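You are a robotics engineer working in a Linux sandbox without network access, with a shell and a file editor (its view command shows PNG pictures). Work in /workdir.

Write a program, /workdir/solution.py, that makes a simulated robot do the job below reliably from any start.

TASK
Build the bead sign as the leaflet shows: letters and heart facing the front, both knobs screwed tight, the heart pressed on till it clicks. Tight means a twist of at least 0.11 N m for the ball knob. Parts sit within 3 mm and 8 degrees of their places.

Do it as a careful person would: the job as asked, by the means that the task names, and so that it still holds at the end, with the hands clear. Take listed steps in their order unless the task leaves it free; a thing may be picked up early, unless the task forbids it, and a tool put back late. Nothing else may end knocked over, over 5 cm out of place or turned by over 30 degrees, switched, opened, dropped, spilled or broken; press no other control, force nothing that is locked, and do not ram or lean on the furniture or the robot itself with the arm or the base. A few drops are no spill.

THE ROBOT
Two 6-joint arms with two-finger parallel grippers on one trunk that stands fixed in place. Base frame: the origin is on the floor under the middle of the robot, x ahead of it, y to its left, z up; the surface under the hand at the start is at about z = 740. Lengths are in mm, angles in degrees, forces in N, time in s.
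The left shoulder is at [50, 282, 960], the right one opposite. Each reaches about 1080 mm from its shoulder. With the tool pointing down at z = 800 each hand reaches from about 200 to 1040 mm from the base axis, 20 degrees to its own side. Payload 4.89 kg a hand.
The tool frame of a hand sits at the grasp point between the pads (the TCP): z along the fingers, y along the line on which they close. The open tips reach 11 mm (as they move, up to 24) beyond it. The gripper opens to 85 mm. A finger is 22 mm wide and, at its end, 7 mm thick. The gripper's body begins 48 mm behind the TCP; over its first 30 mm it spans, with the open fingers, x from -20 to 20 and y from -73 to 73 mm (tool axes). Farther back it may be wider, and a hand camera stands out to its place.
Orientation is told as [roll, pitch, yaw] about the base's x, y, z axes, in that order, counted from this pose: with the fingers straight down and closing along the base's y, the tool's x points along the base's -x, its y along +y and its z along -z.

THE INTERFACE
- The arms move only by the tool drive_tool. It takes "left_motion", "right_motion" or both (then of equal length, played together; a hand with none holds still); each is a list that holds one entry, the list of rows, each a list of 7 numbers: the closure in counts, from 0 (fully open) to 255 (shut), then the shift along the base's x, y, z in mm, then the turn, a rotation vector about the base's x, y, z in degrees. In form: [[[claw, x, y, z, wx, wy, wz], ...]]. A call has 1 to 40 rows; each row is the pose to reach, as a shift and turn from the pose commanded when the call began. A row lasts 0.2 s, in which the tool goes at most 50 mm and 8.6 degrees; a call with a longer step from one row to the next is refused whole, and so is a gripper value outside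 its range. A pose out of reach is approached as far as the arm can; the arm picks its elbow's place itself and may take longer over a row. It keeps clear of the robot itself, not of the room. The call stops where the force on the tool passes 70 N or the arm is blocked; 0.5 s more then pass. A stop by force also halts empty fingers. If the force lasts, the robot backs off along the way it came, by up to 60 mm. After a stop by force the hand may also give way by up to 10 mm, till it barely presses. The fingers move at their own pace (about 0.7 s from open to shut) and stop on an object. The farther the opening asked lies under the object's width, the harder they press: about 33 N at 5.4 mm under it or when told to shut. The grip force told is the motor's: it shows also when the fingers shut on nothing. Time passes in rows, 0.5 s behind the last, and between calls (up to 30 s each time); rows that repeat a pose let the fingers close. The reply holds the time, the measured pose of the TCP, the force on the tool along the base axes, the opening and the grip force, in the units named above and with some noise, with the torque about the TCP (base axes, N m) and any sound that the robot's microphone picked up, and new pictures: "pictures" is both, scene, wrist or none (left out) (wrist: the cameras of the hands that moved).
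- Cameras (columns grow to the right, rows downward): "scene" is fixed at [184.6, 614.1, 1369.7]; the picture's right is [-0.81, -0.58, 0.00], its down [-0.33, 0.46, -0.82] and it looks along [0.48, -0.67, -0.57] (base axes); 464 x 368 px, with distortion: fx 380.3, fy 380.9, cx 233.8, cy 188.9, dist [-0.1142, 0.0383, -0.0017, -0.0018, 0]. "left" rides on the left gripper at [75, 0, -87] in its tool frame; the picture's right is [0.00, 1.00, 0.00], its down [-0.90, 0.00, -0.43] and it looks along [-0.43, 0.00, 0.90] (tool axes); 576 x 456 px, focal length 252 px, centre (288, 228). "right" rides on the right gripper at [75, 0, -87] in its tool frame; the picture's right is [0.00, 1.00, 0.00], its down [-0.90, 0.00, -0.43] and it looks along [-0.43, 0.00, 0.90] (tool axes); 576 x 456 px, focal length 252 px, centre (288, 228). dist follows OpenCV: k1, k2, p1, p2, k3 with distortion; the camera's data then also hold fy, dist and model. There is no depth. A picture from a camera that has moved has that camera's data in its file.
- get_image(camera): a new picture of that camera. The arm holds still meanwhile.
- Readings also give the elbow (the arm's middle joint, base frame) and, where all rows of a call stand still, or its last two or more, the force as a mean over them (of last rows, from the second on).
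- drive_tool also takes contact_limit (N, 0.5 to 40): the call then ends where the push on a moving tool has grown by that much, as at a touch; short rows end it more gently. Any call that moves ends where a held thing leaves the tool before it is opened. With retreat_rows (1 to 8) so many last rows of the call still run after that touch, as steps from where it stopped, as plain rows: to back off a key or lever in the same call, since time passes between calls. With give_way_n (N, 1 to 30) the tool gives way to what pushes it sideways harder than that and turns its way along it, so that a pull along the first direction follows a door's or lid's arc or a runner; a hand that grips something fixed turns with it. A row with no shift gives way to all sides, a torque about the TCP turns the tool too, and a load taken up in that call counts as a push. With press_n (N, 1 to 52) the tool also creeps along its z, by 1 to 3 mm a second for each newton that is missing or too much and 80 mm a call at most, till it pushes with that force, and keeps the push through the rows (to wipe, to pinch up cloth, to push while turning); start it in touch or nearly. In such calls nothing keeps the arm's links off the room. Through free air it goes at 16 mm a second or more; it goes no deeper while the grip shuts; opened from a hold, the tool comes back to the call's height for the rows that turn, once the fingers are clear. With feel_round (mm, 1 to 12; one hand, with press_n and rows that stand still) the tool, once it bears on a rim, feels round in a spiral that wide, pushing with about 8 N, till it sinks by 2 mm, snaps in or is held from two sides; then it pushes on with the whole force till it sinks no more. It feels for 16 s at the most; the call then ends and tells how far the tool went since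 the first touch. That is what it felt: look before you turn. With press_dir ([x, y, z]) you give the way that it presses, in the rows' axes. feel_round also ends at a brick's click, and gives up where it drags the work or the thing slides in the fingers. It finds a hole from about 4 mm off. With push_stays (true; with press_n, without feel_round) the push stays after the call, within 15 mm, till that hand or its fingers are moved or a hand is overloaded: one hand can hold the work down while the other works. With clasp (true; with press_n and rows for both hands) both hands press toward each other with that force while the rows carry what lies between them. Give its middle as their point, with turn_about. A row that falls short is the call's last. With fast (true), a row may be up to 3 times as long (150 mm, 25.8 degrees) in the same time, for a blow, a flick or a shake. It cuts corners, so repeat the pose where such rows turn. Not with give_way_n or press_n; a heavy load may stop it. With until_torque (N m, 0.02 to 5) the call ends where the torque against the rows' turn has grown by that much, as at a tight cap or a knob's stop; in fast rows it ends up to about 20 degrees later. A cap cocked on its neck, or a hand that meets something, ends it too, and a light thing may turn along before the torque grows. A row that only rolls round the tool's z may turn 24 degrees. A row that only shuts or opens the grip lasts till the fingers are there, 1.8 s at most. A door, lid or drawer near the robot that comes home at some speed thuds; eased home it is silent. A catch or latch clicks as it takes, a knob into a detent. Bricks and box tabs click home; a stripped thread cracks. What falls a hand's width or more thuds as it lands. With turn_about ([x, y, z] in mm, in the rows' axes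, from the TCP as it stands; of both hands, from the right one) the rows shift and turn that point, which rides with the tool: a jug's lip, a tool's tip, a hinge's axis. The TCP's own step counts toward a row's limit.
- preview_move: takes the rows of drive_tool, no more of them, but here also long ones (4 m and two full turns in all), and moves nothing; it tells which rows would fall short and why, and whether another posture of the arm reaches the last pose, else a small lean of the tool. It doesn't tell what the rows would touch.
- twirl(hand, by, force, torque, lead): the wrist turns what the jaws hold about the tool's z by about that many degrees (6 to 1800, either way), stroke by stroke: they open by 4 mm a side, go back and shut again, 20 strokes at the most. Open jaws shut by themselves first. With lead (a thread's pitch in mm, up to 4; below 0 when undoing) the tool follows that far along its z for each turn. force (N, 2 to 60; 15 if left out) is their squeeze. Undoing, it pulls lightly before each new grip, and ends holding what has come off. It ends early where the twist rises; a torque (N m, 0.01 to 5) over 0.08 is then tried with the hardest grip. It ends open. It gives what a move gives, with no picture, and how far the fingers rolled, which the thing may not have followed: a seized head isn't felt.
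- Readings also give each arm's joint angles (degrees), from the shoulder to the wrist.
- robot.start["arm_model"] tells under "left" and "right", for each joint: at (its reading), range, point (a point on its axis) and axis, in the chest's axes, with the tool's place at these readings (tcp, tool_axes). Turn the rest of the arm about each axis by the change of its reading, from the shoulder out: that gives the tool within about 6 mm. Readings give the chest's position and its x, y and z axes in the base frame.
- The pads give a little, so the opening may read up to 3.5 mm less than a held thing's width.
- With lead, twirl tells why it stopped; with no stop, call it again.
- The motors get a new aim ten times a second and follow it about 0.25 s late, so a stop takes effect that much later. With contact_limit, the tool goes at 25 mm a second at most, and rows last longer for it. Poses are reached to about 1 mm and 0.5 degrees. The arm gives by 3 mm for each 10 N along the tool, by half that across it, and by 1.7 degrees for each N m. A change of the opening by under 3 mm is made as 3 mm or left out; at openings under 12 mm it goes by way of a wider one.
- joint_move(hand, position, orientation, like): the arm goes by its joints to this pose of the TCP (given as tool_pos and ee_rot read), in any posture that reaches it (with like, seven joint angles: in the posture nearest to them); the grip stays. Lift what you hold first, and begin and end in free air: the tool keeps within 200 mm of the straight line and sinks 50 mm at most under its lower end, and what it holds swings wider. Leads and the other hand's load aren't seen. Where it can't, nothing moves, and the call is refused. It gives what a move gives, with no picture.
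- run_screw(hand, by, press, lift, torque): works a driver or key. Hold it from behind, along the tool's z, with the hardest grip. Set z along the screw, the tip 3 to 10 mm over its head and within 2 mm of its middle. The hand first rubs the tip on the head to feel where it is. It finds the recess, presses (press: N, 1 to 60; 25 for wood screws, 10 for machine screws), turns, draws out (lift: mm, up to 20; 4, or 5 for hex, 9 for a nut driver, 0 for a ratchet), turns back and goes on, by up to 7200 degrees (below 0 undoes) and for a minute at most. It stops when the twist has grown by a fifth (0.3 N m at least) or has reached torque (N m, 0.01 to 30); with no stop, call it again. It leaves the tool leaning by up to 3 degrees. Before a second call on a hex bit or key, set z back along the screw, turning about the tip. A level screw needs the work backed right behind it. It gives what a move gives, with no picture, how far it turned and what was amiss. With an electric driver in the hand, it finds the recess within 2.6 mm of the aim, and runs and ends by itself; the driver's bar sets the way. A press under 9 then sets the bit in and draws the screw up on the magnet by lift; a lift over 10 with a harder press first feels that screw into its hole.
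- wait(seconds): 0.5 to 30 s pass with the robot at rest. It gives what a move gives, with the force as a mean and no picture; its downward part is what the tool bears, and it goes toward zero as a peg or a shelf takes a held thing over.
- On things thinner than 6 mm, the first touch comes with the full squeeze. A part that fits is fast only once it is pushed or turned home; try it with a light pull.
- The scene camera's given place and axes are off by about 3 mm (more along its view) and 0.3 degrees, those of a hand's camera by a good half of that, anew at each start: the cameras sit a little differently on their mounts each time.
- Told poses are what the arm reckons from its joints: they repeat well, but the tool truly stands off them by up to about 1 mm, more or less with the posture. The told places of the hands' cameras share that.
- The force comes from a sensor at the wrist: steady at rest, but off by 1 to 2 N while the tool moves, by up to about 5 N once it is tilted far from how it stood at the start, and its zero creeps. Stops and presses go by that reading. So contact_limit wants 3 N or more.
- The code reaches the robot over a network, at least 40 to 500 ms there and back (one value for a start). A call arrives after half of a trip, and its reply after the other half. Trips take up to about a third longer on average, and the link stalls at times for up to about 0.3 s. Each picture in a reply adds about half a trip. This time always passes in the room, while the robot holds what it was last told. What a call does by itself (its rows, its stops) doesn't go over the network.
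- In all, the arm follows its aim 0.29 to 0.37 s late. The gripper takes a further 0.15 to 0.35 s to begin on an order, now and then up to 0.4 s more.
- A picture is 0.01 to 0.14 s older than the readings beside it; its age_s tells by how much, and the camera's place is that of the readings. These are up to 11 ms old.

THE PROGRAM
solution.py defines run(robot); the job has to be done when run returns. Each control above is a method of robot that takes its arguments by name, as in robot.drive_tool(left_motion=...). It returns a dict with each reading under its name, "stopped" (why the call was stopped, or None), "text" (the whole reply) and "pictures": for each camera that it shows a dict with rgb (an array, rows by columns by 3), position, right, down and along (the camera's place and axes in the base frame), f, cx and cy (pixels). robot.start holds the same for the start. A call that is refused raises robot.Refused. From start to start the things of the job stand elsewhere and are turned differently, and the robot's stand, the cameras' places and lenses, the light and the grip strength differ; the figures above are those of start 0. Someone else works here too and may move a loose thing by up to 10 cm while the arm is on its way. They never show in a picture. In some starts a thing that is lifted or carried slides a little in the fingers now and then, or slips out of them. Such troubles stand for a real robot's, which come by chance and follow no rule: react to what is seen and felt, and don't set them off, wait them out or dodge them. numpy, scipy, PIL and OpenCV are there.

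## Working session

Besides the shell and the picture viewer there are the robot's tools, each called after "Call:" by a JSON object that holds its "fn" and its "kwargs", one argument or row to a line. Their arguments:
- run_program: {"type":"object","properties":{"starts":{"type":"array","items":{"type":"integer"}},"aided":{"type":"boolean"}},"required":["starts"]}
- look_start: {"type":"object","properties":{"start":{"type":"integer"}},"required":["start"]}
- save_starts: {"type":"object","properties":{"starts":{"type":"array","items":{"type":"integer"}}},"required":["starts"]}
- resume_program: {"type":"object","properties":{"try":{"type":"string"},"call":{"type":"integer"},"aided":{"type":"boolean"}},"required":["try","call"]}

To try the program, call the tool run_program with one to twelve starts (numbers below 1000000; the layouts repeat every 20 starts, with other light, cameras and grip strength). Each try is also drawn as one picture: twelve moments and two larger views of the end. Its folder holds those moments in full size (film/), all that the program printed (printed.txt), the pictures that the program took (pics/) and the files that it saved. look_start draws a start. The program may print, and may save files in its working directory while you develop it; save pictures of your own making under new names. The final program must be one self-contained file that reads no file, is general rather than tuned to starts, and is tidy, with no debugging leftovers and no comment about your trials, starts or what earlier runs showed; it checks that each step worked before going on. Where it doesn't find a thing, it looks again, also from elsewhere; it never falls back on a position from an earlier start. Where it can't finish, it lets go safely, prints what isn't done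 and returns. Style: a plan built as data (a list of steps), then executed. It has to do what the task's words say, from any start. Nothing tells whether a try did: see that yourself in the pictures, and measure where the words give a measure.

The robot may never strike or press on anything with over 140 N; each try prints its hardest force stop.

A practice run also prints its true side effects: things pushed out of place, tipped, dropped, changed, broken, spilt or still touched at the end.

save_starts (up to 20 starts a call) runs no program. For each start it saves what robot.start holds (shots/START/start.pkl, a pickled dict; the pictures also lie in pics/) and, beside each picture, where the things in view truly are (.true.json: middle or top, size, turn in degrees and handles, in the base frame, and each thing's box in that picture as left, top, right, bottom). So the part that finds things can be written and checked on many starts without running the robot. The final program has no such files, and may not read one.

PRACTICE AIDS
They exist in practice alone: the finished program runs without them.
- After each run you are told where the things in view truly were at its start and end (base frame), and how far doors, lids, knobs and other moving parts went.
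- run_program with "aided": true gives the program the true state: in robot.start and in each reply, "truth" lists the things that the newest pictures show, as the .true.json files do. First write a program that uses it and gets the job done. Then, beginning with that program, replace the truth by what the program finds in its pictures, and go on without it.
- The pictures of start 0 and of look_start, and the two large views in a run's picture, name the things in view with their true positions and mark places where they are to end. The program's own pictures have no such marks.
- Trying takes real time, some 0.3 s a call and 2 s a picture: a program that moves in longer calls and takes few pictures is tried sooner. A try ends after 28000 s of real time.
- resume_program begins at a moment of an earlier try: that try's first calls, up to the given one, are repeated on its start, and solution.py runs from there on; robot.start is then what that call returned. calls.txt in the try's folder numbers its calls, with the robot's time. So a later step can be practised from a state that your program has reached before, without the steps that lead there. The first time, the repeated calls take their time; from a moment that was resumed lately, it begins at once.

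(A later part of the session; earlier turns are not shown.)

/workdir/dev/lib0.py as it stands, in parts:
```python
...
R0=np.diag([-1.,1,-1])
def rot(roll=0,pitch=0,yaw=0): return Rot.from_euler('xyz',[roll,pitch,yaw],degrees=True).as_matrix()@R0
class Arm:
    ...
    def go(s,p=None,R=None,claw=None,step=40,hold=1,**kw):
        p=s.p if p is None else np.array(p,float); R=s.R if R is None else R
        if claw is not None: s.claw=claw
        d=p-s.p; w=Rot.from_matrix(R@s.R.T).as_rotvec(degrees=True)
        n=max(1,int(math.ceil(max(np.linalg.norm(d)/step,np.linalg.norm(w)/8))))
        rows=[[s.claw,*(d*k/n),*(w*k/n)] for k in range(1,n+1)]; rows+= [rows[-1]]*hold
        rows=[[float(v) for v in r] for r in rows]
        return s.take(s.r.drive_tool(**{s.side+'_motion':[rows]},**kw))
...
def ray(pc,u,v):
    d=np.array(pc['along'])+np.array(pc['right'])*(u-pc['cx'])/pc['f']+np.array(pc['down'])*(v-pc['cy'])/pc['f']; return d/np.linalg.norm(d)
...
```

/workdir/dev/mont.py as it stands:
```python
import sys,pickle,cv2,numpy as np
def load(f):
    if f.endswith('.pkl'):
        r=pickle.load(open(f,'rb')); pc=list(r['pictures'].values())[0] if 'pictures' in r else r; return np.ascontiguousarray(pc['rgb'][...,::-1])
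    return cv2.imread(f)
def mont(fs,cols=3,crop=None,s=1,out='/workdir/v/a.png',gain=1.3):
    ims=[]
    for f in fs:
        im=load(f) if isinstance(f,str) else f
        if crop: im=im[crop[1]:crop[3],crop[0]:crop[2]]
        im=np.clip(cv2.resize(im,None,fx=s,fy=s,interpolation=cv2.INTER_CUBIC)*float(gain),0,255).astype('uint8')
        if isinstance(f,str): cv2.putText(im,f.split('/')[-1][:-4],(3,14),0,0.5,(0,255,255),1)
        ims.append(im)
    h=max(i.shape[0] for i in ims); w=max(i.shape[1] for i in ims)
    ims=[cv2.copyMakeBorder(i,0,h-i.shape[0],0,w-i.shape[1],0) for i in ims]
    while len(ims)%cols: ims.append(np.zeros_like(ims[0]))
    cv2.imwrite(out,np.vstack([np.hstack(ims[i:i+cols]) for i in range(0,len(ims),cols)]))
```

View /workdir/v/a.png

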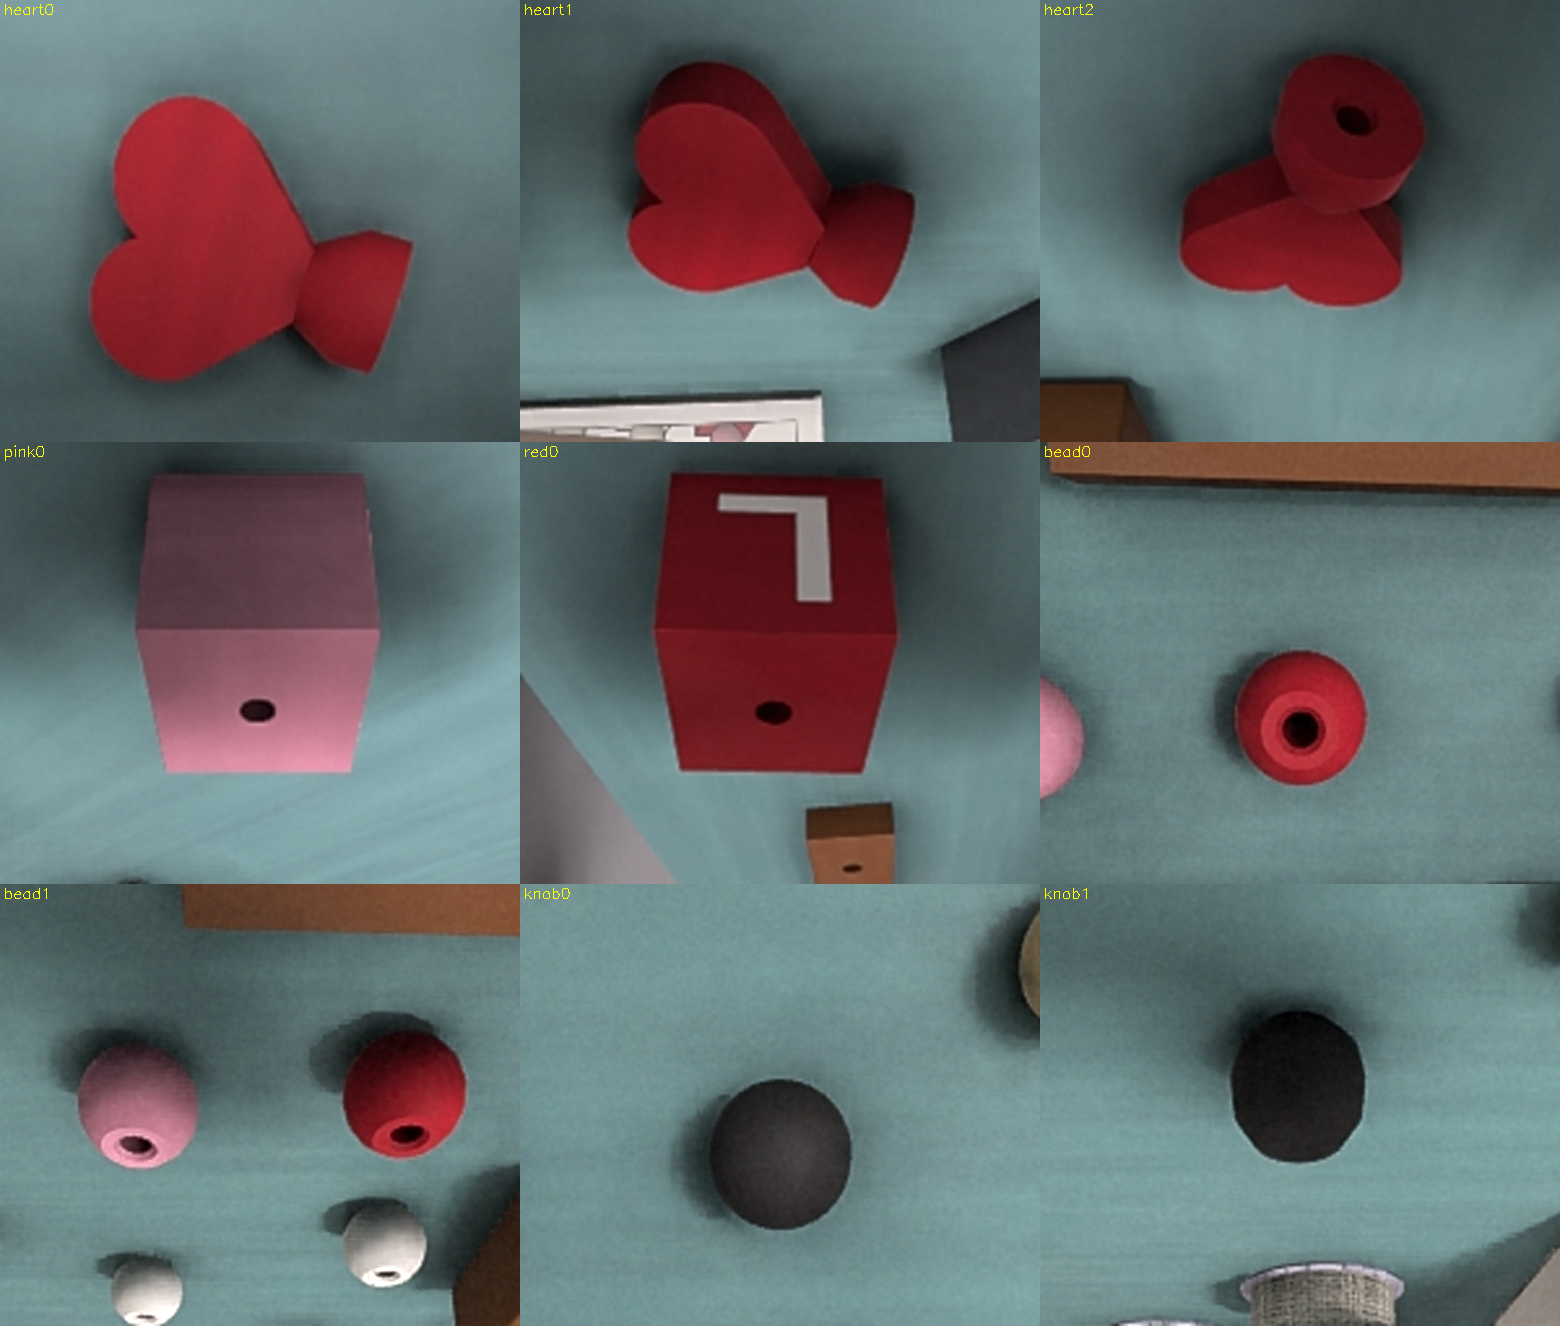

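View /workdir/v/b.png

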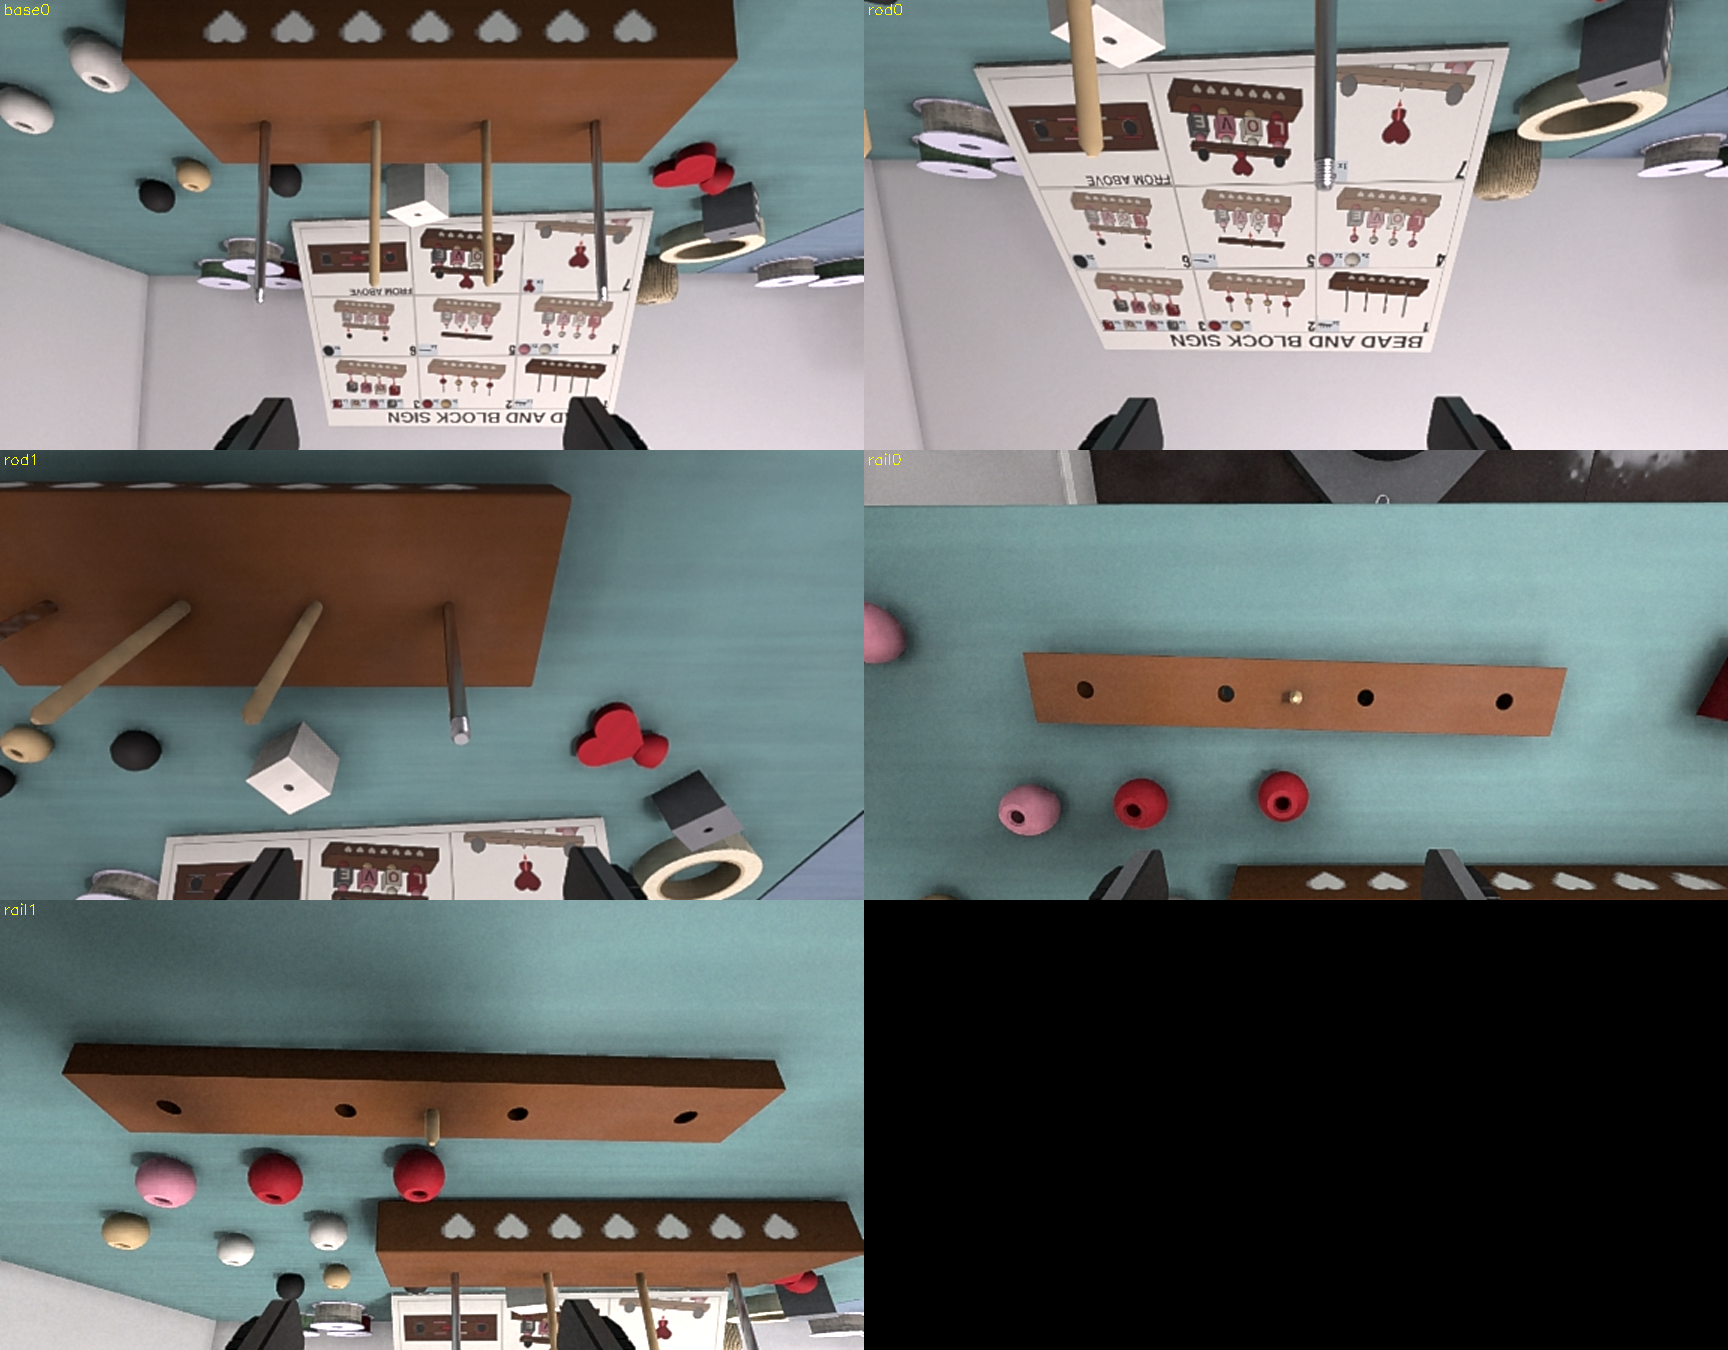

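```bash
cd /workdir; python3 - <<'E'
import sys; sys.path.insert(0,'dev')
from lib0 import *
np.set_printoptions(precision=2,suppress=True,linewidth=150)
for s in range(0,20,2):
    d=pickle.load(open(f'shots/{s}/start.pkl','rb'))
    o=[]
    for side in ('left','right'):
        pc=d['pictures'][side]; R=rot(*d[side+'_ee_rot'])
        g=pc['rgb'].astype(float).mean(2)
        o.append((R.T@(np.array(pc['position'])-d[side+'_tool_pos']), (R.T@np.array(pc['along']))*100,pc['f'],pc['rgb'].shape))
    print(s,o)
ld=lambda n:list(pickle.load(open(f'runs/004_start0/{n}.pkl','rb'))['pictures'].values())[0]
def tri(obs):
    A=np.zeros((3,3));b=np.zeros(3)
    for pc,u,v in obs:
        r=ray(pc,u,v);M=np.eye(3)-np.outer(r,r);A+=M;b+=M@pc['position']
    return np.linalg.solve(A,b)
b0,r0,r1,l0,l1=[ld(n) for n in 'base0 rod0 rod1 rail0 rail1'.split()]
k=1/1.5
print('steel tip',tri([(b0,604*k,303*k),(r0,(1325-864)*k,190*k),(r1,461*k,(738-450)*k)]))
print('wood tip',tri([(b0,489*k,287*k),(r0,(1094-864)*k,155*k),(r1,251*k,(720-450)*k)]))
print('corner',tri([(b0,737*k,58*k),(r1,570*k,(495-450)*k)]),tri([(b0,640*k,162*k),(r1,532*k,(686-450)*k)]))
for a,b in (((1085,690),(169,1107)),((1226,694),(345,1110)),((1365,698),(517,1114)),((1504,702),(685,1118)),((1296,698),(432,1144)),((1023,653),(62,1074)),((1037,722),(130,1132))):
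    print(tri([(l0,(a[0]-864)*k,(a[1]-450)*k),(l1,b[0]*k,(b[1]-900)*k)]))
r=pickle.load(open(f'runs/004_start0/rod1.pkl','rb')); print(r['text'], r.keys())
from mont import *
mont([f'shots/{s}/pics/000_left.png' for s in range(12)],3,(130,250,450,420),1.8,gain=2)
E
```

```text
0 [(array([ 75.4,   0.8, -85.9]), array([-43.09,  -0.03,  90.24]), 252.3, (456, 576, 3)), (array([ 75.15,   0.6 , -86.43]), array([-43.06,   0.  ,  90.25]), 252.3, (456, 576, 3))]
2 [(array([ 75.6,   0.3, -86.7]), array([-42.98,  -0.01,  90.29]), 252.3, (456, 576, 3)), (array([ 75.5,   0.3, -86.6]), array([-42.98,  -0.04,  90.29]), 252.3, (456, 576, 3))]
4 [(array([ 74.5,  -0.6, -86. ]), array([-43.01,  -0.05,  90.28]), 252.3, (456, 576, 3)), (array([ 75. ,  -0.7, -86.3]), array([-43.09,  -0.14,  90.24]), 252.3, (456, 576, 3))]
6 [(array([ 74.8,   0.8, -86. ]), array([-42.94,   0.15,  90.31]), 252.3, (456, 576, 3)), (array([ 74.5,   0.4, -86.7]), array([-42.96,   0.13,  90.3 ]), 252.3, (456, 576, 3))]
8 [(array([ 74.3,   0.4, -85.9]), array([-43.09,  -0.02,  90.24]), 252.3, (456, 576, 3)), (array([ 74.4,   0.1, -86.7]), array([-43.08,  -0.05,  90.24]), 252.3, (456, 576, 3))]
10 [(array([ 74.7,   0.6, -86.5]), array([-43.07,   0.09,  90.24]), 252.3, (456, 576, 3)), (array([ 74.45,   0.35, -87.03]), array([-42.96,   0.08,  90.3 ]), 252.3, (456, 576, 3))]
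12 [(array([ 75.7,   0.5, -85.8]), array([-43.03,  -0.09,  90.27]), 252.3, (456, 576, 3)), (array([ 75.2,   0.6, -86.4]), array([-43.  ,   0.  ,  90.28]), 252.3, (456, 576, 3))]
14 [(array([ 74.6,  -0.8, -85.9]), array([-43.13,  -0.15,  90.22]), 252.3, (456, 576, 3)), (array([ 75.2,  -0.9, -86.6]), array([-43.08,  -0.09,  90.25]), 252.3, (456, 576, 3))]
16 [(array([ 75.2,   0.9, -86. ]), array([-43.05,  -0.03,  90.26]), 252.3, (456, 576, 3)), (array([ 74.4,   0.3, -86.4]), array([-43.06,  -0.07,  90.25]), 252.3, (456, 576, 3))]
18 [(array([ 75.9,  -0.7, -86.2]), array([-42.98,  -0.06,  90.3 ]), 252.3, (456, 576, 3)), (array([ 75.75,   0.15, -86.43]), array([-42.91,  -0.07,  90.33]), 252.3, (456, 576, 3))]
steel tip [658.09  39.48 885.55]
wood tip [658.31 -26.55 876.01]
corner [614.03  89.14 773.63] [703.11  89.94 774.51]
[ 516.8  -271.65  754.64]
[ 518.68 -207.17  754.34]
[ 520.46 -142.72  754.6 ]
[522.11 -78.22 754.95]
[ 518.97 -174.75  769.07]
[ 500.8  -296.28  754.63]
[ 531.33 -296.77  755.03]
taken dict_keys(['stopped', 'text', 'taken', 'pictures'])
```

View /workdir/v/a.png

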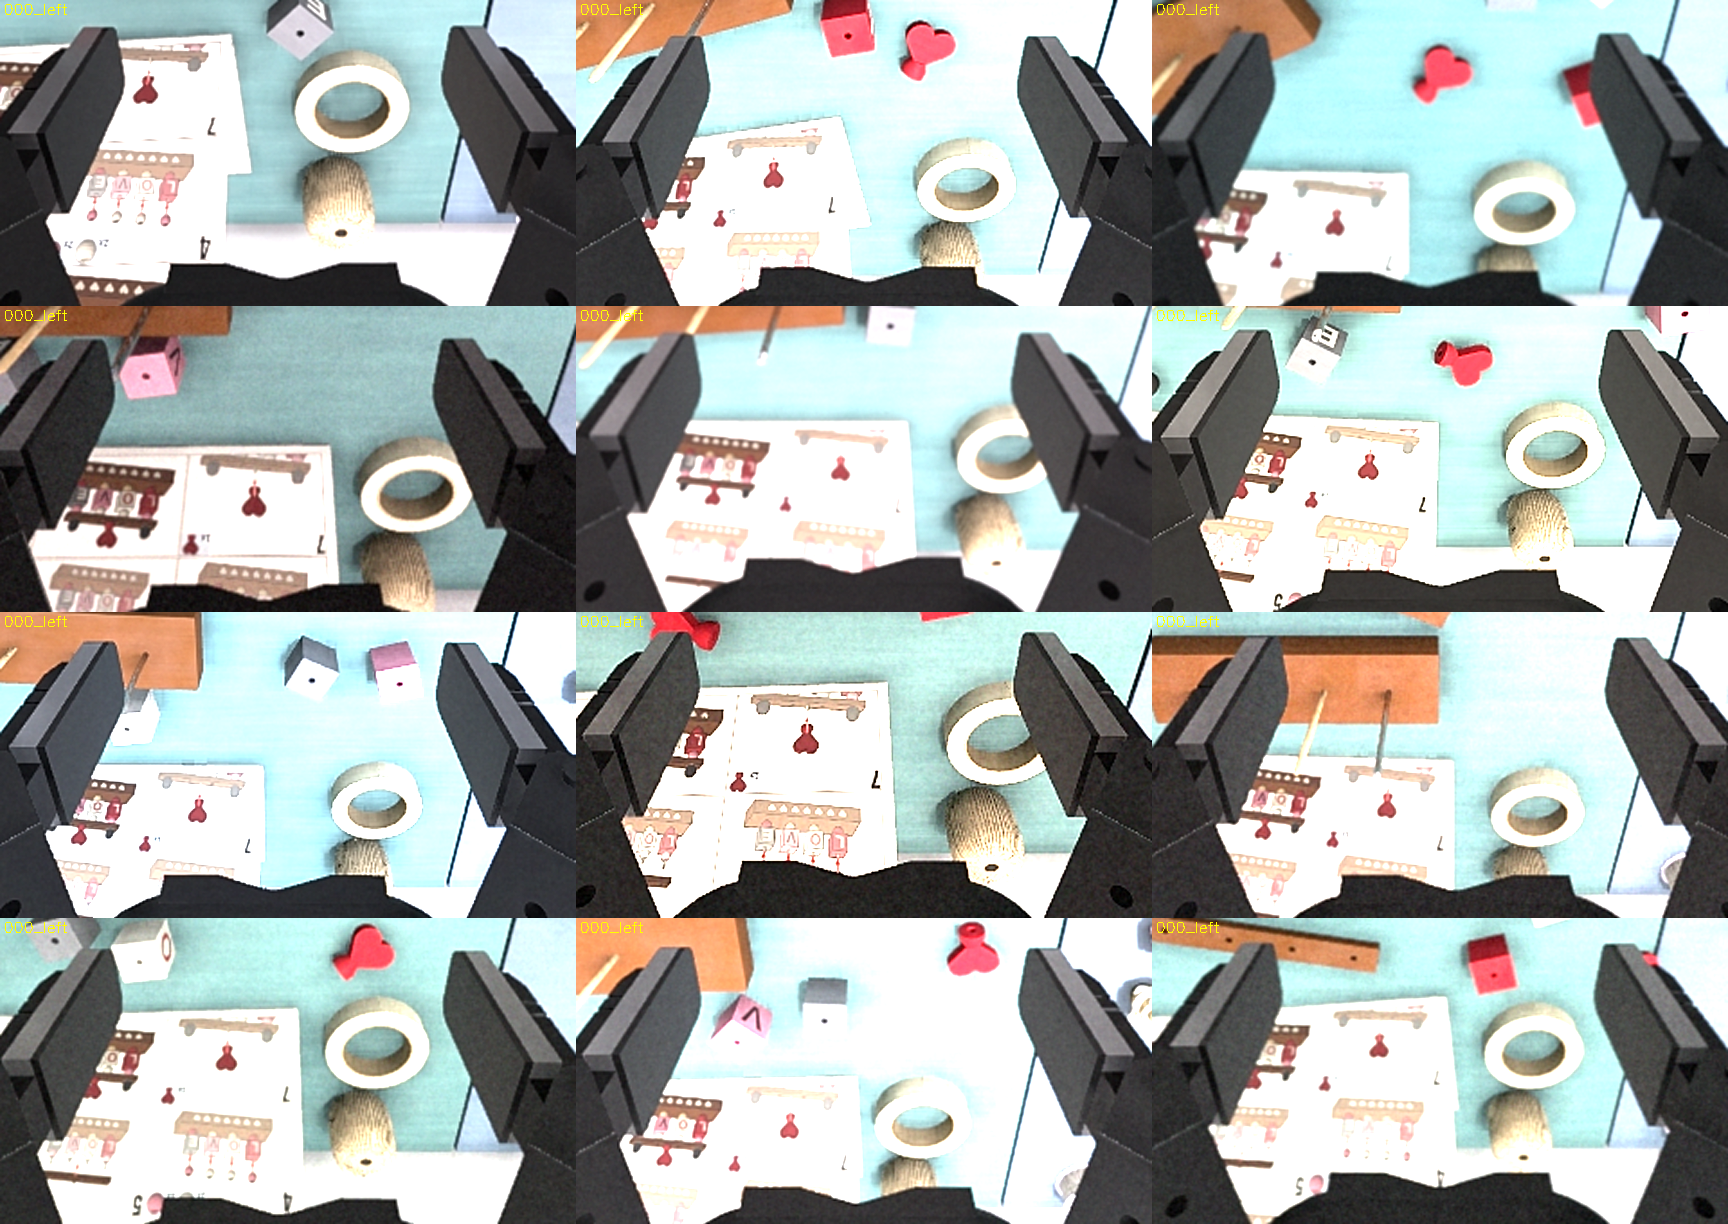

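```bash
cd /workdir; python3 - <<'E'
import sys,re; sys.path.insert(0,'dev')
from lib0 import *
np.set_printoptions(precision=2,suppress=True,linewidth=150)
for l in open('runs/004_start0/printed.txt'):
    n=l.split()[0]; p=np.array(re.findall(r'\[(.*?)\]',l)[1].split(),float)
    pc=list(pickle.load(open(f'runs/004_start0/{n}.pkl','rb'))['pictures'].values())[0]
    C=np.array([pc['right'],pc['down'],pc['along']]).T
    a=np.radians(25.5); M=np.array([[0,1,0],[-np.cos(a),0,-np.sin(a)],[-np.sin(a),0,np.cos(a)]]).T
    R=C@M.T
    print(n,R.T@(pc['position']-p), pc['position']-p-R@[75,0,-86.6],Rot.from_matrix(R@R0).as_euler('xyz',degrees=True),pc['age_s'])
E
cat dev/lib0.py > solution.py; cat >> solution.py <<'E'
def run(robot):
    L=Arm(robot,'left'); R=Arm(robot,'right')
    T={}
    for t in robot.start['truth']: T.setdefault(t['name'],[]).append(t)
    pickle.dump(robot.start['truth'],open('truth.pkl','wb'))
    def pic(A,n):
        rep=dict(A.rep); pc=A.pic(); rep['pictures']={A.side:pc}; pickle.dump(rep,open(n+'.pkl','wb'))
    b=T['sign base'][0]['centre']
    for A,B,s in ((L,R,1),(R,L,-1)):
        B.go([480,-s*480,1080],rot())
        for i,(x,y) in enumerate(((500,220),(740,220))):
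            A.go([x,s*y-50,1060],rot(0,10,0)); pic(A,f'{A.side}_s{i}')
        for i,yaw in enumerate((-90,0,90,160)):
            A.go([b[0],b[1]+s*40,960],rot(0,0,yaw)); pic(A,f'{A.side}_c{i}')
        A.go([b[0]-60,b[1]+s*40,960],rot(0,-20,0)); pic(A,f'{A.side}_c4')
E
```

```text
heart0 [ 75.15   0.95 -85.65] [-0.25  0.95 -0.93] [-0.01  5.62  0.05] 0.041
heart1 [ 76.36   0.88 -86.6 ] [-1.06  0.89 -0.88] [  0.05 -39.47  -0.15] 0.031
heart2 [ 76.49  -0.58 -86.63] [-0.57  1.18 -0.92] [  0.2  -39.4  -90.39] 0.04
pink0 [ 76.54   0.39 -86.76] [-0.75  1.13 -0.86] [ -0.15 -39.07 -39.86] 0.043
red0 [ 76.51  -0.46 -86.82] [-0.25  1.35 -0.8 ] [ -0.1  -39.51 -99.63] 0.047
base0 [ 76.82   0.52 -86.98] [-1.25  0.52 -1.38] [  0.09 -59.58  -0.26] 0.045
rod0 [ 76.61   0.64 -87.32] [-1.11  0.65 -1.35] [  0.3  -74.4   -0.11] 0.018
rod1 [ 75.64   0.54 -86.24] [-0.48  0.54 -0.55] [  0.02 -19.41   0.06] 0.018
rail0 [ 74.79   0.63 -86.63] [0.21 0.63 0.01] [0.01 5.59 0.01] 0.018
rail1 [ 75.43   0.81 -86.73] [-0.42  0.82 -0.21] [ -0.06 -44.49   0.15] 0.044
bead0 [ 74.92   0.69 -86.48] [ 0.07  0.68 -0.12] [-0.33  0.48 -0.09] 0.048
bead1 [ 75.68   0.67 -86.62] [-0.5   0.67 -0.46] [  0.24 -44.57  -0.15] 0.028
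knob0 [ 75.07   0.74 -86.33] [-0.08  0.74 -0.27] [0.03 0.51 0.15] 0.034
knob1 [ 75.48   0.68 -86.67] [-0.34  0.69 -0.32] [  0.24 -49.74  -0.54] 0.028
```

Call:
{"fn": "run_program", "kwargs": {
  "starts": [2,3,7,8,11,13,17,19],
  "aided": true
}}

```text
start 2: the program ran to its end; ended at 55 s after 30 calls; force stops 0; side effects: none; picture: runs/005_start2/film.png
truly, at the start (base frame, mm): sign base middle [717.0, -55.0, 814.0], turned 117.0 degrees; red sign bead middle [479.0, -114.0, 751.0], turned -109.0 degrees; beige sign bead middle [638.0, -427.0, 751.0], turned -90.0 degrees; beige sign bead middle [709.0, -257.0, 751.0], turned -97.0 degrees; red sign bead middle [657.0, -288.0, 751.0], turned -56.0 degrees; pink sign bead middle [484.0, -266.0, 751.0], turned -90.0 degrees; white sign bead middle [572.0, -184.0, 751.0], turned -114.0 degrees; white sign bead middle [660.0, -342.0, 751.0], turned -101.0 degrees; pink sign bead middle [521.0, -193.0, 751.0], turned -114.0 degrees; red letter block middle [759.0, 364.0, 761.0], turned -156.0 degrees; white letter block middle [618.0, 347.0, 761.0], turned 50.0 degrees; pink letter block middle [565.0, 207.0, 761.0], turned -110.0 degrees; grey letter block middle [630.0, 272.0, 761.0], turned 89.0 degrees; top rail middle [559.0, -7.0, 754.0], turned -93.0 degrees; ball knob middle [847.0, -246.0, 754.0], turned -75.0 degrees; ball knob middle [762.0, -328.0, 754.0], turned 126.0 degrees
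truly, at the end (base frame, mm): sign base middle [717.0, -55.0, 814.0], turned 117.0 degrees; beige sign bead middle [709.0, -257.0, 751.0], turned -97.0 degrees; red sign bead middle [657.0, -288.0, 751.0], turned -56.0 degrees; white sign bead middle [572.0, -184.0, 751.0], turned -114.0 degrees; white sign bead middle [660.0, -342.0, 751.0], turned -101.0 degrees; red letter block middle [759.0, 364.0, 761.0], turned -156.0 degrees; white letter block middle [618.0, 347.0, 761.0], turned 50.0 degrees; pink letter block middle [565.0, 207.0, 761.0], turned -110.0 degrees; grey letter block middle [630.0, 272.0, 761.0], turned 89.0 degrees; top rail middle [559.0, -7.0, 754.0], turned -93.0 degrees; ball knob middle [847.0, -246.0, 754.0], turned -75.0 degrees; ball knob middle [762.0, -328.0, 754.0], turned 126.0 degrees; heart topper middle [747.0, 211.0, 750.0], turned -130.0 degrees; leaflet middle [988.0, -39.0, 873.0], turned -91.0 degrees; pink silk rose middle [671.0, 535.0, 760.0], turned 20.0 degrees; cream silk rose middle [751.0, 535.0, 760.0], turned 4.0 degrees

start 3: the program ran to its end; ended at 54 s after 30 calls; force stops 0; side effects: none; picture: runs/005_start3/film.png
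truly, at the start (base frame, mm): sign base middle [636.0, -70.0, 814.0], turned -90.0 degrees; red sign bead middle [528.0, -291.0, 751.0], turned -62.0 degrees; beige sign bead middle [603.0, -455.0, 751.0], turned 38.0 degrees; beige sign bead middle [682.0, -322.0, 751.0], turned 57.0 degrees; red sign bead middle [688.0, -259.0, 751.0], turned -80.0 degrees; pink sign bead middle [593.0, -380.0, 751.0], turned -115.0 degrees; white sign bead middle [550.0, -205.0, 751.0], turned -111.0 degrees; white sign bead middle [594.0, -278.0, 751.0], turned 123.0 degrees; pink sign bead middle [514.0, -382.0, 751.0], turned -113.0 degrees; red letter block middle [472.0, 175.0, 761.0], turned 1.0 degrees; white letter block middle [498.0, 106.0, 761.0], turned 39.0 degrees; pink letter block middle [718.0, 9.0, 761.0], turned -172.0 degrees; grey letter block middle [728.0, -124.0, 761.0], turned -79.0 degrees; top rail middle [461.0, -204.0, 754.0], turned 92.0 degrees; ball knob middle [764.0, -227.0, 754.0], turned -114.0 degrees; ball knob middle [767.0, -341.0, 754.0], turned -112.0 degrees
truly, at the end (base frame, mm): sign base middle [636.0, -70.0, 814.0], turned -90.0 degrees; red sign bead middle [528.0, -291.0, 751.0], turned -62.0 degrees; beige sign bead middle [682.0, -322.0, 751.0], turned 57.0 degrees; red sign bead middle [688.0, -259.0, 751.0], turned -80.0 degrees; pink sign bead middle [593.0, -380.0, 751.0], turned -115.0 degrees; white sign bead middle [550.0, -205.0, 751.0], turned -111.0 degrees; white sign bead middle [594.0, -278.0, 751.0], turned 123.0 degrees; pink sign bead middle [514.0, -382.0, 751.0], turned -113.0 degrees; red letter block middle [472.0, 175.0, 761.0], turned 1.0 degrees; white letter block middle [498.0, 106.0, 761.0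], turned 39.0 degrees; pink letter block middle [718.0, 9.0, 761.0], turned -172.0 degrees; grey letter block middle [728.0, -124.0, 761.0], turned -79.0 degrees; top rail middle [461.0, -204.0, 754.0], turned 92.0 degrees; ball knob middle [764.0, -227.0, 754.0], turned -114.0 degrees; ball knob middle [767.0, -341.0, 754.0], turned -112.0 degrees; heart topper middle [543.0, -27.0, 750.0], turned 63.0 degrees

start 7: the program ran to its end; ended at 59 s after 30 calls; force stops 0; side effects: none; picture: runs/005_start7/film.png
truly, at the start (base frame, mm): sign base middle [643.0, -79.0, 814.0], turned -86.0 degrees; red sign bead middle [445.0, -272.0, 751.0], turned -77.0 degrees; beige sign bead middle [573.0, -454.0, 751.0], turned -63.0 degrees; beige sign bead middle [694.0, -307.0, 751.0], turned -101.0 degrees; red sign bead middle [638.0, -296.0, 751.0], turned -101.0 degrees; pink sign bead middle [430.0, -421.0, 751.0], turned 160.0 degrees; white sign bead middle [547.0, -283.0, 751.0], turned -82.0 degrees; white sign bead middle [604.0, -355.0, 751.0], turned -110.0 degrees; pink sign bead middle [498.0, -290.0, 751.0], turned -63.0 degrees; red letter block middle [711.0, 184.0, 761.0], turned 103.0 degrees; white letter block middle [441.0, 194.0, 761.0], turned -83.0 degrees; pink letter block middle [566.0, 192.0, 761.0], turned 59.0 degrees; grey letter block middle [445.0, -14.0, 761.0], turned 173.0 degrees; top rail middle [527.0, -95.0, 754.0], turned -84.0 degrees; ball knob middle [794.0, -211.0, 754.0], turned -92.0 degrees; ball knob middle [807.0, -330.0, 754.0], turned -90.0 degrees
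truly, at the end (base frame, mm): sign base middle [643.0, -79.0, 814.0], turned -86.0 degrees; beige sign bead middle [694.0, -307.0, 751.0], turned -101.0 degrees; red sign bead middle [638.0, -296.0, 751.0], turned -101.0 degrees; pink sign bead middle [430.0, -421.0, 751.0], turned 160.0 degrees; white sign bead middle [547.0, -283.0, 751.0], turned -82.0 degrees; white sign bead middle [604.0, -355.0, 751.0], turned -110.0 degrees; pink sign bead middle [498.0, -290.0, 751.0], turned -63.0 degrees; red letter block middle [711.0, 184.0, 761.0], turned 103.0 degrees; white letter block middle [441.0, 194.0, 761.0], turned -83.0 degrees; pink letter block middle [566.0, 192.0, 761.0], turned 59.0 degrees; grey letter block middle [445.0, -14.0, 761.0], turned 173.0 degrees; top rail middle [527.0, -95.0, 754.0], turned -84.0 degrees; ball knob middle [794.0, -211.0, 754.0], turned -92.0 degrees; ball knob middle [807.0, -330.0, 754.0], turned -90.0 degrees; heart topper middle [763.0, -40.0, 750.0], turned -12.0 degrees; red silk rose middle [461.0, 485.0, 760.0], turned 145.0 degrees

start 8: the program ran to its end; ended at 54 s after 30 calls; force stops 0; side effects: none; picture: runs/005_start8/film.png
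truly, at the start (base frame, mm): sign base middle [779.0, -13.0, 814.0], turned 90.0 degrees; red sign bead middle [621.0, -285.0, 751.0], turned -73.0 degrees; beige sign bead middle [579.0, -384.0, 751.0], turned -6.0 degrees; beige sign bead middle [775.0, -279.0, 751.0], turned 50.0 degrees; red sign bead middle [691.0, -377.0, 751.0], turned -70.0 degrees; pink sign bead middle [688.0, -439.0, 751.0], turned -87.0 degrees; white sign bead middle [592.0, -212.0, 751.0], turned -91.0 degrees; white sign bead middle [719.0, -293.0, 751.0], turned -99.0 degrees; pink sign bead middle [632.0, -357.0, 751.0], turned 130.0 degrees; red letter block middle [583.0, -149.0, 761.0], turned -55.0 degrees; white letter block middle [539.0, 140.0, 761.0], turned -83.0 degrees; pink letter block middle [648.0, 239.0, 761.0], turned -134.0 degrees; grey letter block middle [547.0, 228.0, 761.0], turned -144.0 degrees; top rail middle [653.0, 32.0, 754.0], turned -114.0 degrees; ball knob middle [839.0, -244.0, 754.0], turned -94.0 degrees; ball knob middle [804.0, -420.0, 754.0], turned -107.0 degrees
truly, at the end (base frame, mm): sign base middle [779.0, -13.0, 814.0], turned 90.0 degrees; red sign bead middle [621.0, -285.0, 751.0], turned -73.0 degrees; beige sign bead middle [775.0, -279.0, 751.0], turned 50.0 degrees; pink sign bead middle [688.0, -439.0, 751.0], turned -87.0 degrees; white sign bead middle [592.0, -212.0, 751.0], turned -91.0 degrees; white sign bead middle [719.0, -293.0, 751.0], turned -99.0 degrees; red letter block middle [583.0, -149.0, 761.0], turned -55.0 degrees; white letter block middle [539.0, 140.0, 761.0], turned -83.0 degrees; pink letter block middle [648.0, 239.0, 761.0], turned -134.0 degrees; grey letter block middle [547.0, 228.0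, 761.0], turned -144.0 degrees; top rail middle [653.0, 32.0, 754.0], turned -114.0 degrees; ball knob middle [839.0, -244.0, 754.0], turned -94.0 degrees; ball knob middle [804.0, -420.0, 754.0], turned -107.0 degrees; heart topper middle [613.0, 324.0, 750.0], turned -87.0 degrees; leaflet middle [1002.0, -59.0, 873.0], turned -92.0 degrees; red silk rose middle [561.0, 485.0, 760.0], turned 145.0 degrees

start 11: the program ran to its end; ended at 51 s after 30 calls; force stops 0; side effects: none; picture: runs/005_start11/film.png
truly, at the start (base frame, mm): sign base middle [688.0, 15.0, 814.0], turned -113.0 degrees; red sign bead middle [568.0, -183.0, 751.0], turned 175.0 degrees; beige sign bead middle [705.0, -408.0, 751.0], turned -54.0 degrees; beige sign bead middle [700.0, -183.0, 751.0], turned 24.0 degrees; red sign bead middle [751.0, -241.0, 751.0], turned -95.0 degrees; pink sign bead middle [618.0, -247.0, 751.0], turned -123.0 degrees; white sign bead middle [698.0, -288.0, 751.0], turned -107.0 degrees; white sign bead middle [765.0, -289.0, 751.0], turned -99.0 degrees; pink sign bead middle [661.0, -336.0, 751.0], turned -94.0 degrees; red letter block middle [859.0, 254.0, 761.0], turned -165.0 degrees; white letter block middle [775.0, 304.0, 761.0], turned 20.0 degrees; pink letter block middle [648.0, 338.0, 761.0], turned -110.0 degrees; grey letter block middle [533.0, 153.0, 761.0], turned -170.0 degrees; top rail middle [841.0, 9.0, 754.0], turned 80.0 degrees; ball knob middle [840.0, -238.0, 754.0], turned -109.0 degrees; ball knob middle [848.0, -322.0, 754.0], turned -104.0 degrees
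truly, at the end (base frame, mm): sign base middle [688.0, 15.0, 814.0], turned -113.0 degrees; red sign bead middle [568.0, -183.0, 751.0], turned 175.0 degrees; beige sign bead middle [705.0, -408.0, 751.0], turned -54.0 degrees; beige sign bead middle [700.0, -183.0, 751.0], turned 24.0 degrees; red sign bead middle [751.0, -241.0, 751.0], turned -95.0 degrees; pink sign bead middle [618.0, -247.0, 751.0], turned -123.0 degrees; white sign bead middle [698.0, -288.0, 751.0], turned -107.0 degrees; white sign bead middle [765.0, -289.0, 751.0], turned -99.0 degrees; pink sign bead middle [661.0, -336.0, 751.0], turned -94.0 degrees; red letter block middle [859.0, 254.0, 761.0], turned -165.0 degrees; white letter block middle [775.0, 304.0, 761.0], turned 20.0 degrees; pink letter block middle [648.0, 338.0, 761.0], turned -110.0 degrees; grey letter block middle [533.0, 153.0, 761.0], turned -170.0 degrees; top rail middle [841.0, 9.0, 754.0], turned 80.0 degrees; ball knob middle [840.0, -238.0, 754.0], turned -109.0 degrees; ball knob middle [848.0, -322.0, 754.0], turned -104.0 degrees

start 13: the program ran to its end; ended at 53 s after 30 calls; force stops 0; side effects: none; picture: runs/005_start13/film.png
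truly, at the start (base frame, mm): sign base middle [635.0, -116.0, 814.0], turned -63.0 degrees; red sign bead middle [515.0, -302.0, 751.0], turned -90.0 degrees; beige sign bead middle [653.0, -464.0, 751.0], turned -117.0 degrees; beige sign bead middle [689.0, -350.0, 751.0], turned -124.0 degrees; red sign bead middle [601.0, -383.0, 751.0], turned -93.0 degrees; pink sign bead middle [589.0, -504.0, 751.0], turned -178.0 degrees; white sign bead middle [624.0, -310.0, 751.0], turned -97.0 degrees; white sign bead middle [571.0, -453.0, 751.0], turned -94.0 degrees; pink sign bead middle [567.0, -336.0, 751.0], turned -75.0 degrees; red letter block middle [459.0, 157.0, 761.0], turned -127.0 degrees; white letter block middle [644.0, 135.0, 761.0], turned 107.0 degrees; pink letter block middle [764.0, 255.0, 761.0], turned -174.0 degrees; grey letter block middle [555.0, 274.0, 761.0], turned -136.0 degrees; top rail middle [451.0, -192.0, 754.0], turned -83.0 degrees; ball knob middle [799.0, -365.0, 754.0], turned 179.0 degrees; ball knob middle [855.0, -362.0, 754.0], turned -107.0 degrees
truly, at the end (base frame, mm): sign base middle [635.0, -116.0, 814.0], turned -63.0 degrees; red sign bead middle [515.0, -302.0, 751.0], turned -90.0 degrees; beige sign bead middle [653.0, -464.0, 751.0], turned -117.0 degrees; beige sign bead middle [689.0, -350.0, 751.0], turned -124.0 degrees; red sign bead middle [601.0, -383.0, 751.0], turned -93.0 degrees; pink sign bead middle [589.0, -504.0, 751.0], turned -178.0 degrees; white sign bead middle [624.0, -310.0, 751.0], turned -97.0 degrees; white sign bead middle [571.0, -453.0, 751.0], turned -94.0 degrees; pink sign bead middle [567.0, -336.0, 751.0], turned -75.0 degrees; red letter block middle [459.0,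 157.0, 761.0], turned -127.0 degrees; white letter block middle [644.0, 135.0, 761.0], turned 107.0 degrees; pink letter block middle [764.0, 255.0, 761.0], turned -174.0 degrees; grey letter block middle [555.0, 274.0, 761.0], turned -136.0 degrees; top rail middle [451.0, -192.0, 754.0], turned -83.0 degrees; ball knob middle [799.0, -365.0, 754.0], turned 179.0 degrees; ball knob middle [855.0, -362.0, 754.0], turned -107.0 degrees

start 17: the program ran to its end; ended at 59 s after 30 calls; force stops 0; side effects: none; picture: runs/005_start17/film.png
truly, at the start (base frame, mm): sign base middle [590.0, -54.0, 814.0], turned -127.0 degrees; red sign bead middle [466.0, -240.0, 751.0], turned -90.0 degrees; beige sign bead middle [525.0, -427.0, 751.0], turned -83.0 degrees; beige sign bead middle [574.0, -262.0, 751.0], turned -81.0 degrees; red sign bead middle [543.0, -320.0, 751.0], turned 3.0 degrees; pink sign bead middle [601.0, -443.0, 751.0], turned -99.0 degrees; white sign bead middle [512.0, -256.0, 751.0], turned -88.0 degrees; white sign bead middle [624.0, -346.0, 751.0], turned -98.0 degrees; pink sign bead middle [470.0, -321.0, 751.0], turned -73.0 degrees; red letter block middle [708.0, 296.0, 761.0], turned 127.0 degrees; white letter block middle [389.0, 66.0, 761.0], turned -168.0 degrees; pink letter block middle [565.0, 317.0, 761.0], turned 70.0 degrees; grey letter block middle [469.0, 175.0, 761.0], turned 47.0 degrees; top rail middle [389.0, -150.0, 754.0], turned -105.0 degrees; ball knob middle [709.0, -238.0, 754.0], turned -72.0 degrees; ball knob middle [806.0, -296.0, 754.0], turned -108.0 degrees
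truly, at the end (base frame, mm): sign base middle [590.0, -54.0, 814.0], turned -127.0 degrees; red sign bead middle [466.0, -240.0, 751.0], turned -90.0 degrees; beige sign bead middle [574.0, -262.0, 751.0], turned -81.0 degrees; red sign bead middle [543.0, -320.0, 751.0], turned 3.0 degrees; pink sign bead middle [601.0, -443.0, 751.0], turned -99.0 degrees; white sign bead middle [512.0, -256.0, 751.0], turned -88.0 degrees; white sign bead middle [624.0, -346.0, 751.0], turned -98.0 degrees; pink sign bead middle [470.0, -321.0, 751.0], turned -73.0 degrees; red letter block middle [708.0, 296.0, 761.0], turned 127.0 degrees; pink letter block middle [565.0, 317.0, 761.0], turned 70.0 degrees; grey letter block middle [469.0, 175.0, 761.0], turned 47.0 degrees; ball knob middle [709.0, -238.0, 754.0], turned -72.0 degrees; ball knob middle [806.0, -296.0, 754.0], turned -108.0 degrees; heart topper middle [571.0, 148.0, 750.0], turned 124.0 degrees; leaflet middle [894.0, -12.0, 873.0], turned -87.0 degrees

start 19: the program ran to its end; ended at 54 s after 30 calls; force stops 0; side effects: none; picture: runs/005_start19/film.png
truly, at the start (base frame, mm): sign base middle [766.0, -42.0, 814.0], turned -90.0 degrees; red sign bead middle [639.0, -152.0, 751.0], turned -127.0 degrees; beige sign bead middle [547.0, -263.0, 751.0], turned -82.0 degrees; beige sign bead middle [859.0, -140.0, 751.0], turned -65.0 degrees; red sign bead middle [754.0, -256.0, 751.0], turned -71.0 degrees; pink sign bead middle [589.0, -421.0, 751.0], turned -126.0 degrees; white sign bead middle [610.0, -228.0, 751.0], turned 148.0 degrees; white sign bead middle [811.0, -314.0, 751.0], turned -60.0 degrees; pink sign bead middle [686.0, -307.0, 751.0], turned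 -48.0 degrees; red letter block middle [773.0, 345.0, 761.0], turned 158.0 degrees; white letter block middle [765.0, 197.0, 761.0], turned -138.0 degrees; pink letter block middle [595.0, 116.0, 761.0], turned 98.0 degrees; grey letter block middle [631.0, 270.0, 761.0], turned -101.0 degrees; top rail middle [566.0, -68.0, 754.0], turned 80.0 degrees; ball knob middle [852.0, -250.0, 754.0], turned -84.0 degrees; ball knob middle [942.0, -262.0, 754.0], turned -87.0 degrees
truly, at the end (base frame, mm): sign base middle [766.0, -42.0, 814.0], turned -90.0 degrees; red sign bead middle [639.0, -152.0, 751.0], turned -127.0 degrees; beige sign bead middle [547.0, -263.0, 751.0], turned -82.0 degrees; beige sign bead middle [859.0, -140.0, 751.0], turned -65.0 degrees; red sign bead middle [754.0, -256.0, 751.0], turned -71.0 degrees; pink sign bead middle [589.0, -421.0, 751.0], turned -126.0 degrees; white sign bead middle [610.0, -228.0, 751.0], turned 148.0 degrees; white sign bead middle [811.0, -314.0, 751.0], turned -60.0 degrees; pink sign bead middle [686.0, -307.0, 751.0], turned -48.0 degrees; red letter block middle [773.0, 345.0, 761.0], turned 158.0 degrees; white letter block middle [765.0, 197.0, 761.0], turned -138.0 degrees; pink letter block middle [595.0, 116.0, 761.0], turned 98.0 degrees; grey letter block middle [631.0, 270.0, 761.0], turned -101.0 degrees; top rail middle [566.0, -68.0, 754.0], turned 80.0 degrees; ball knob middle [852.0, -250.0, 754.0], turned -84.0 degrees; ball knob middle [942.0, -262.0, 754.0], turned -87.0 degrees
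```

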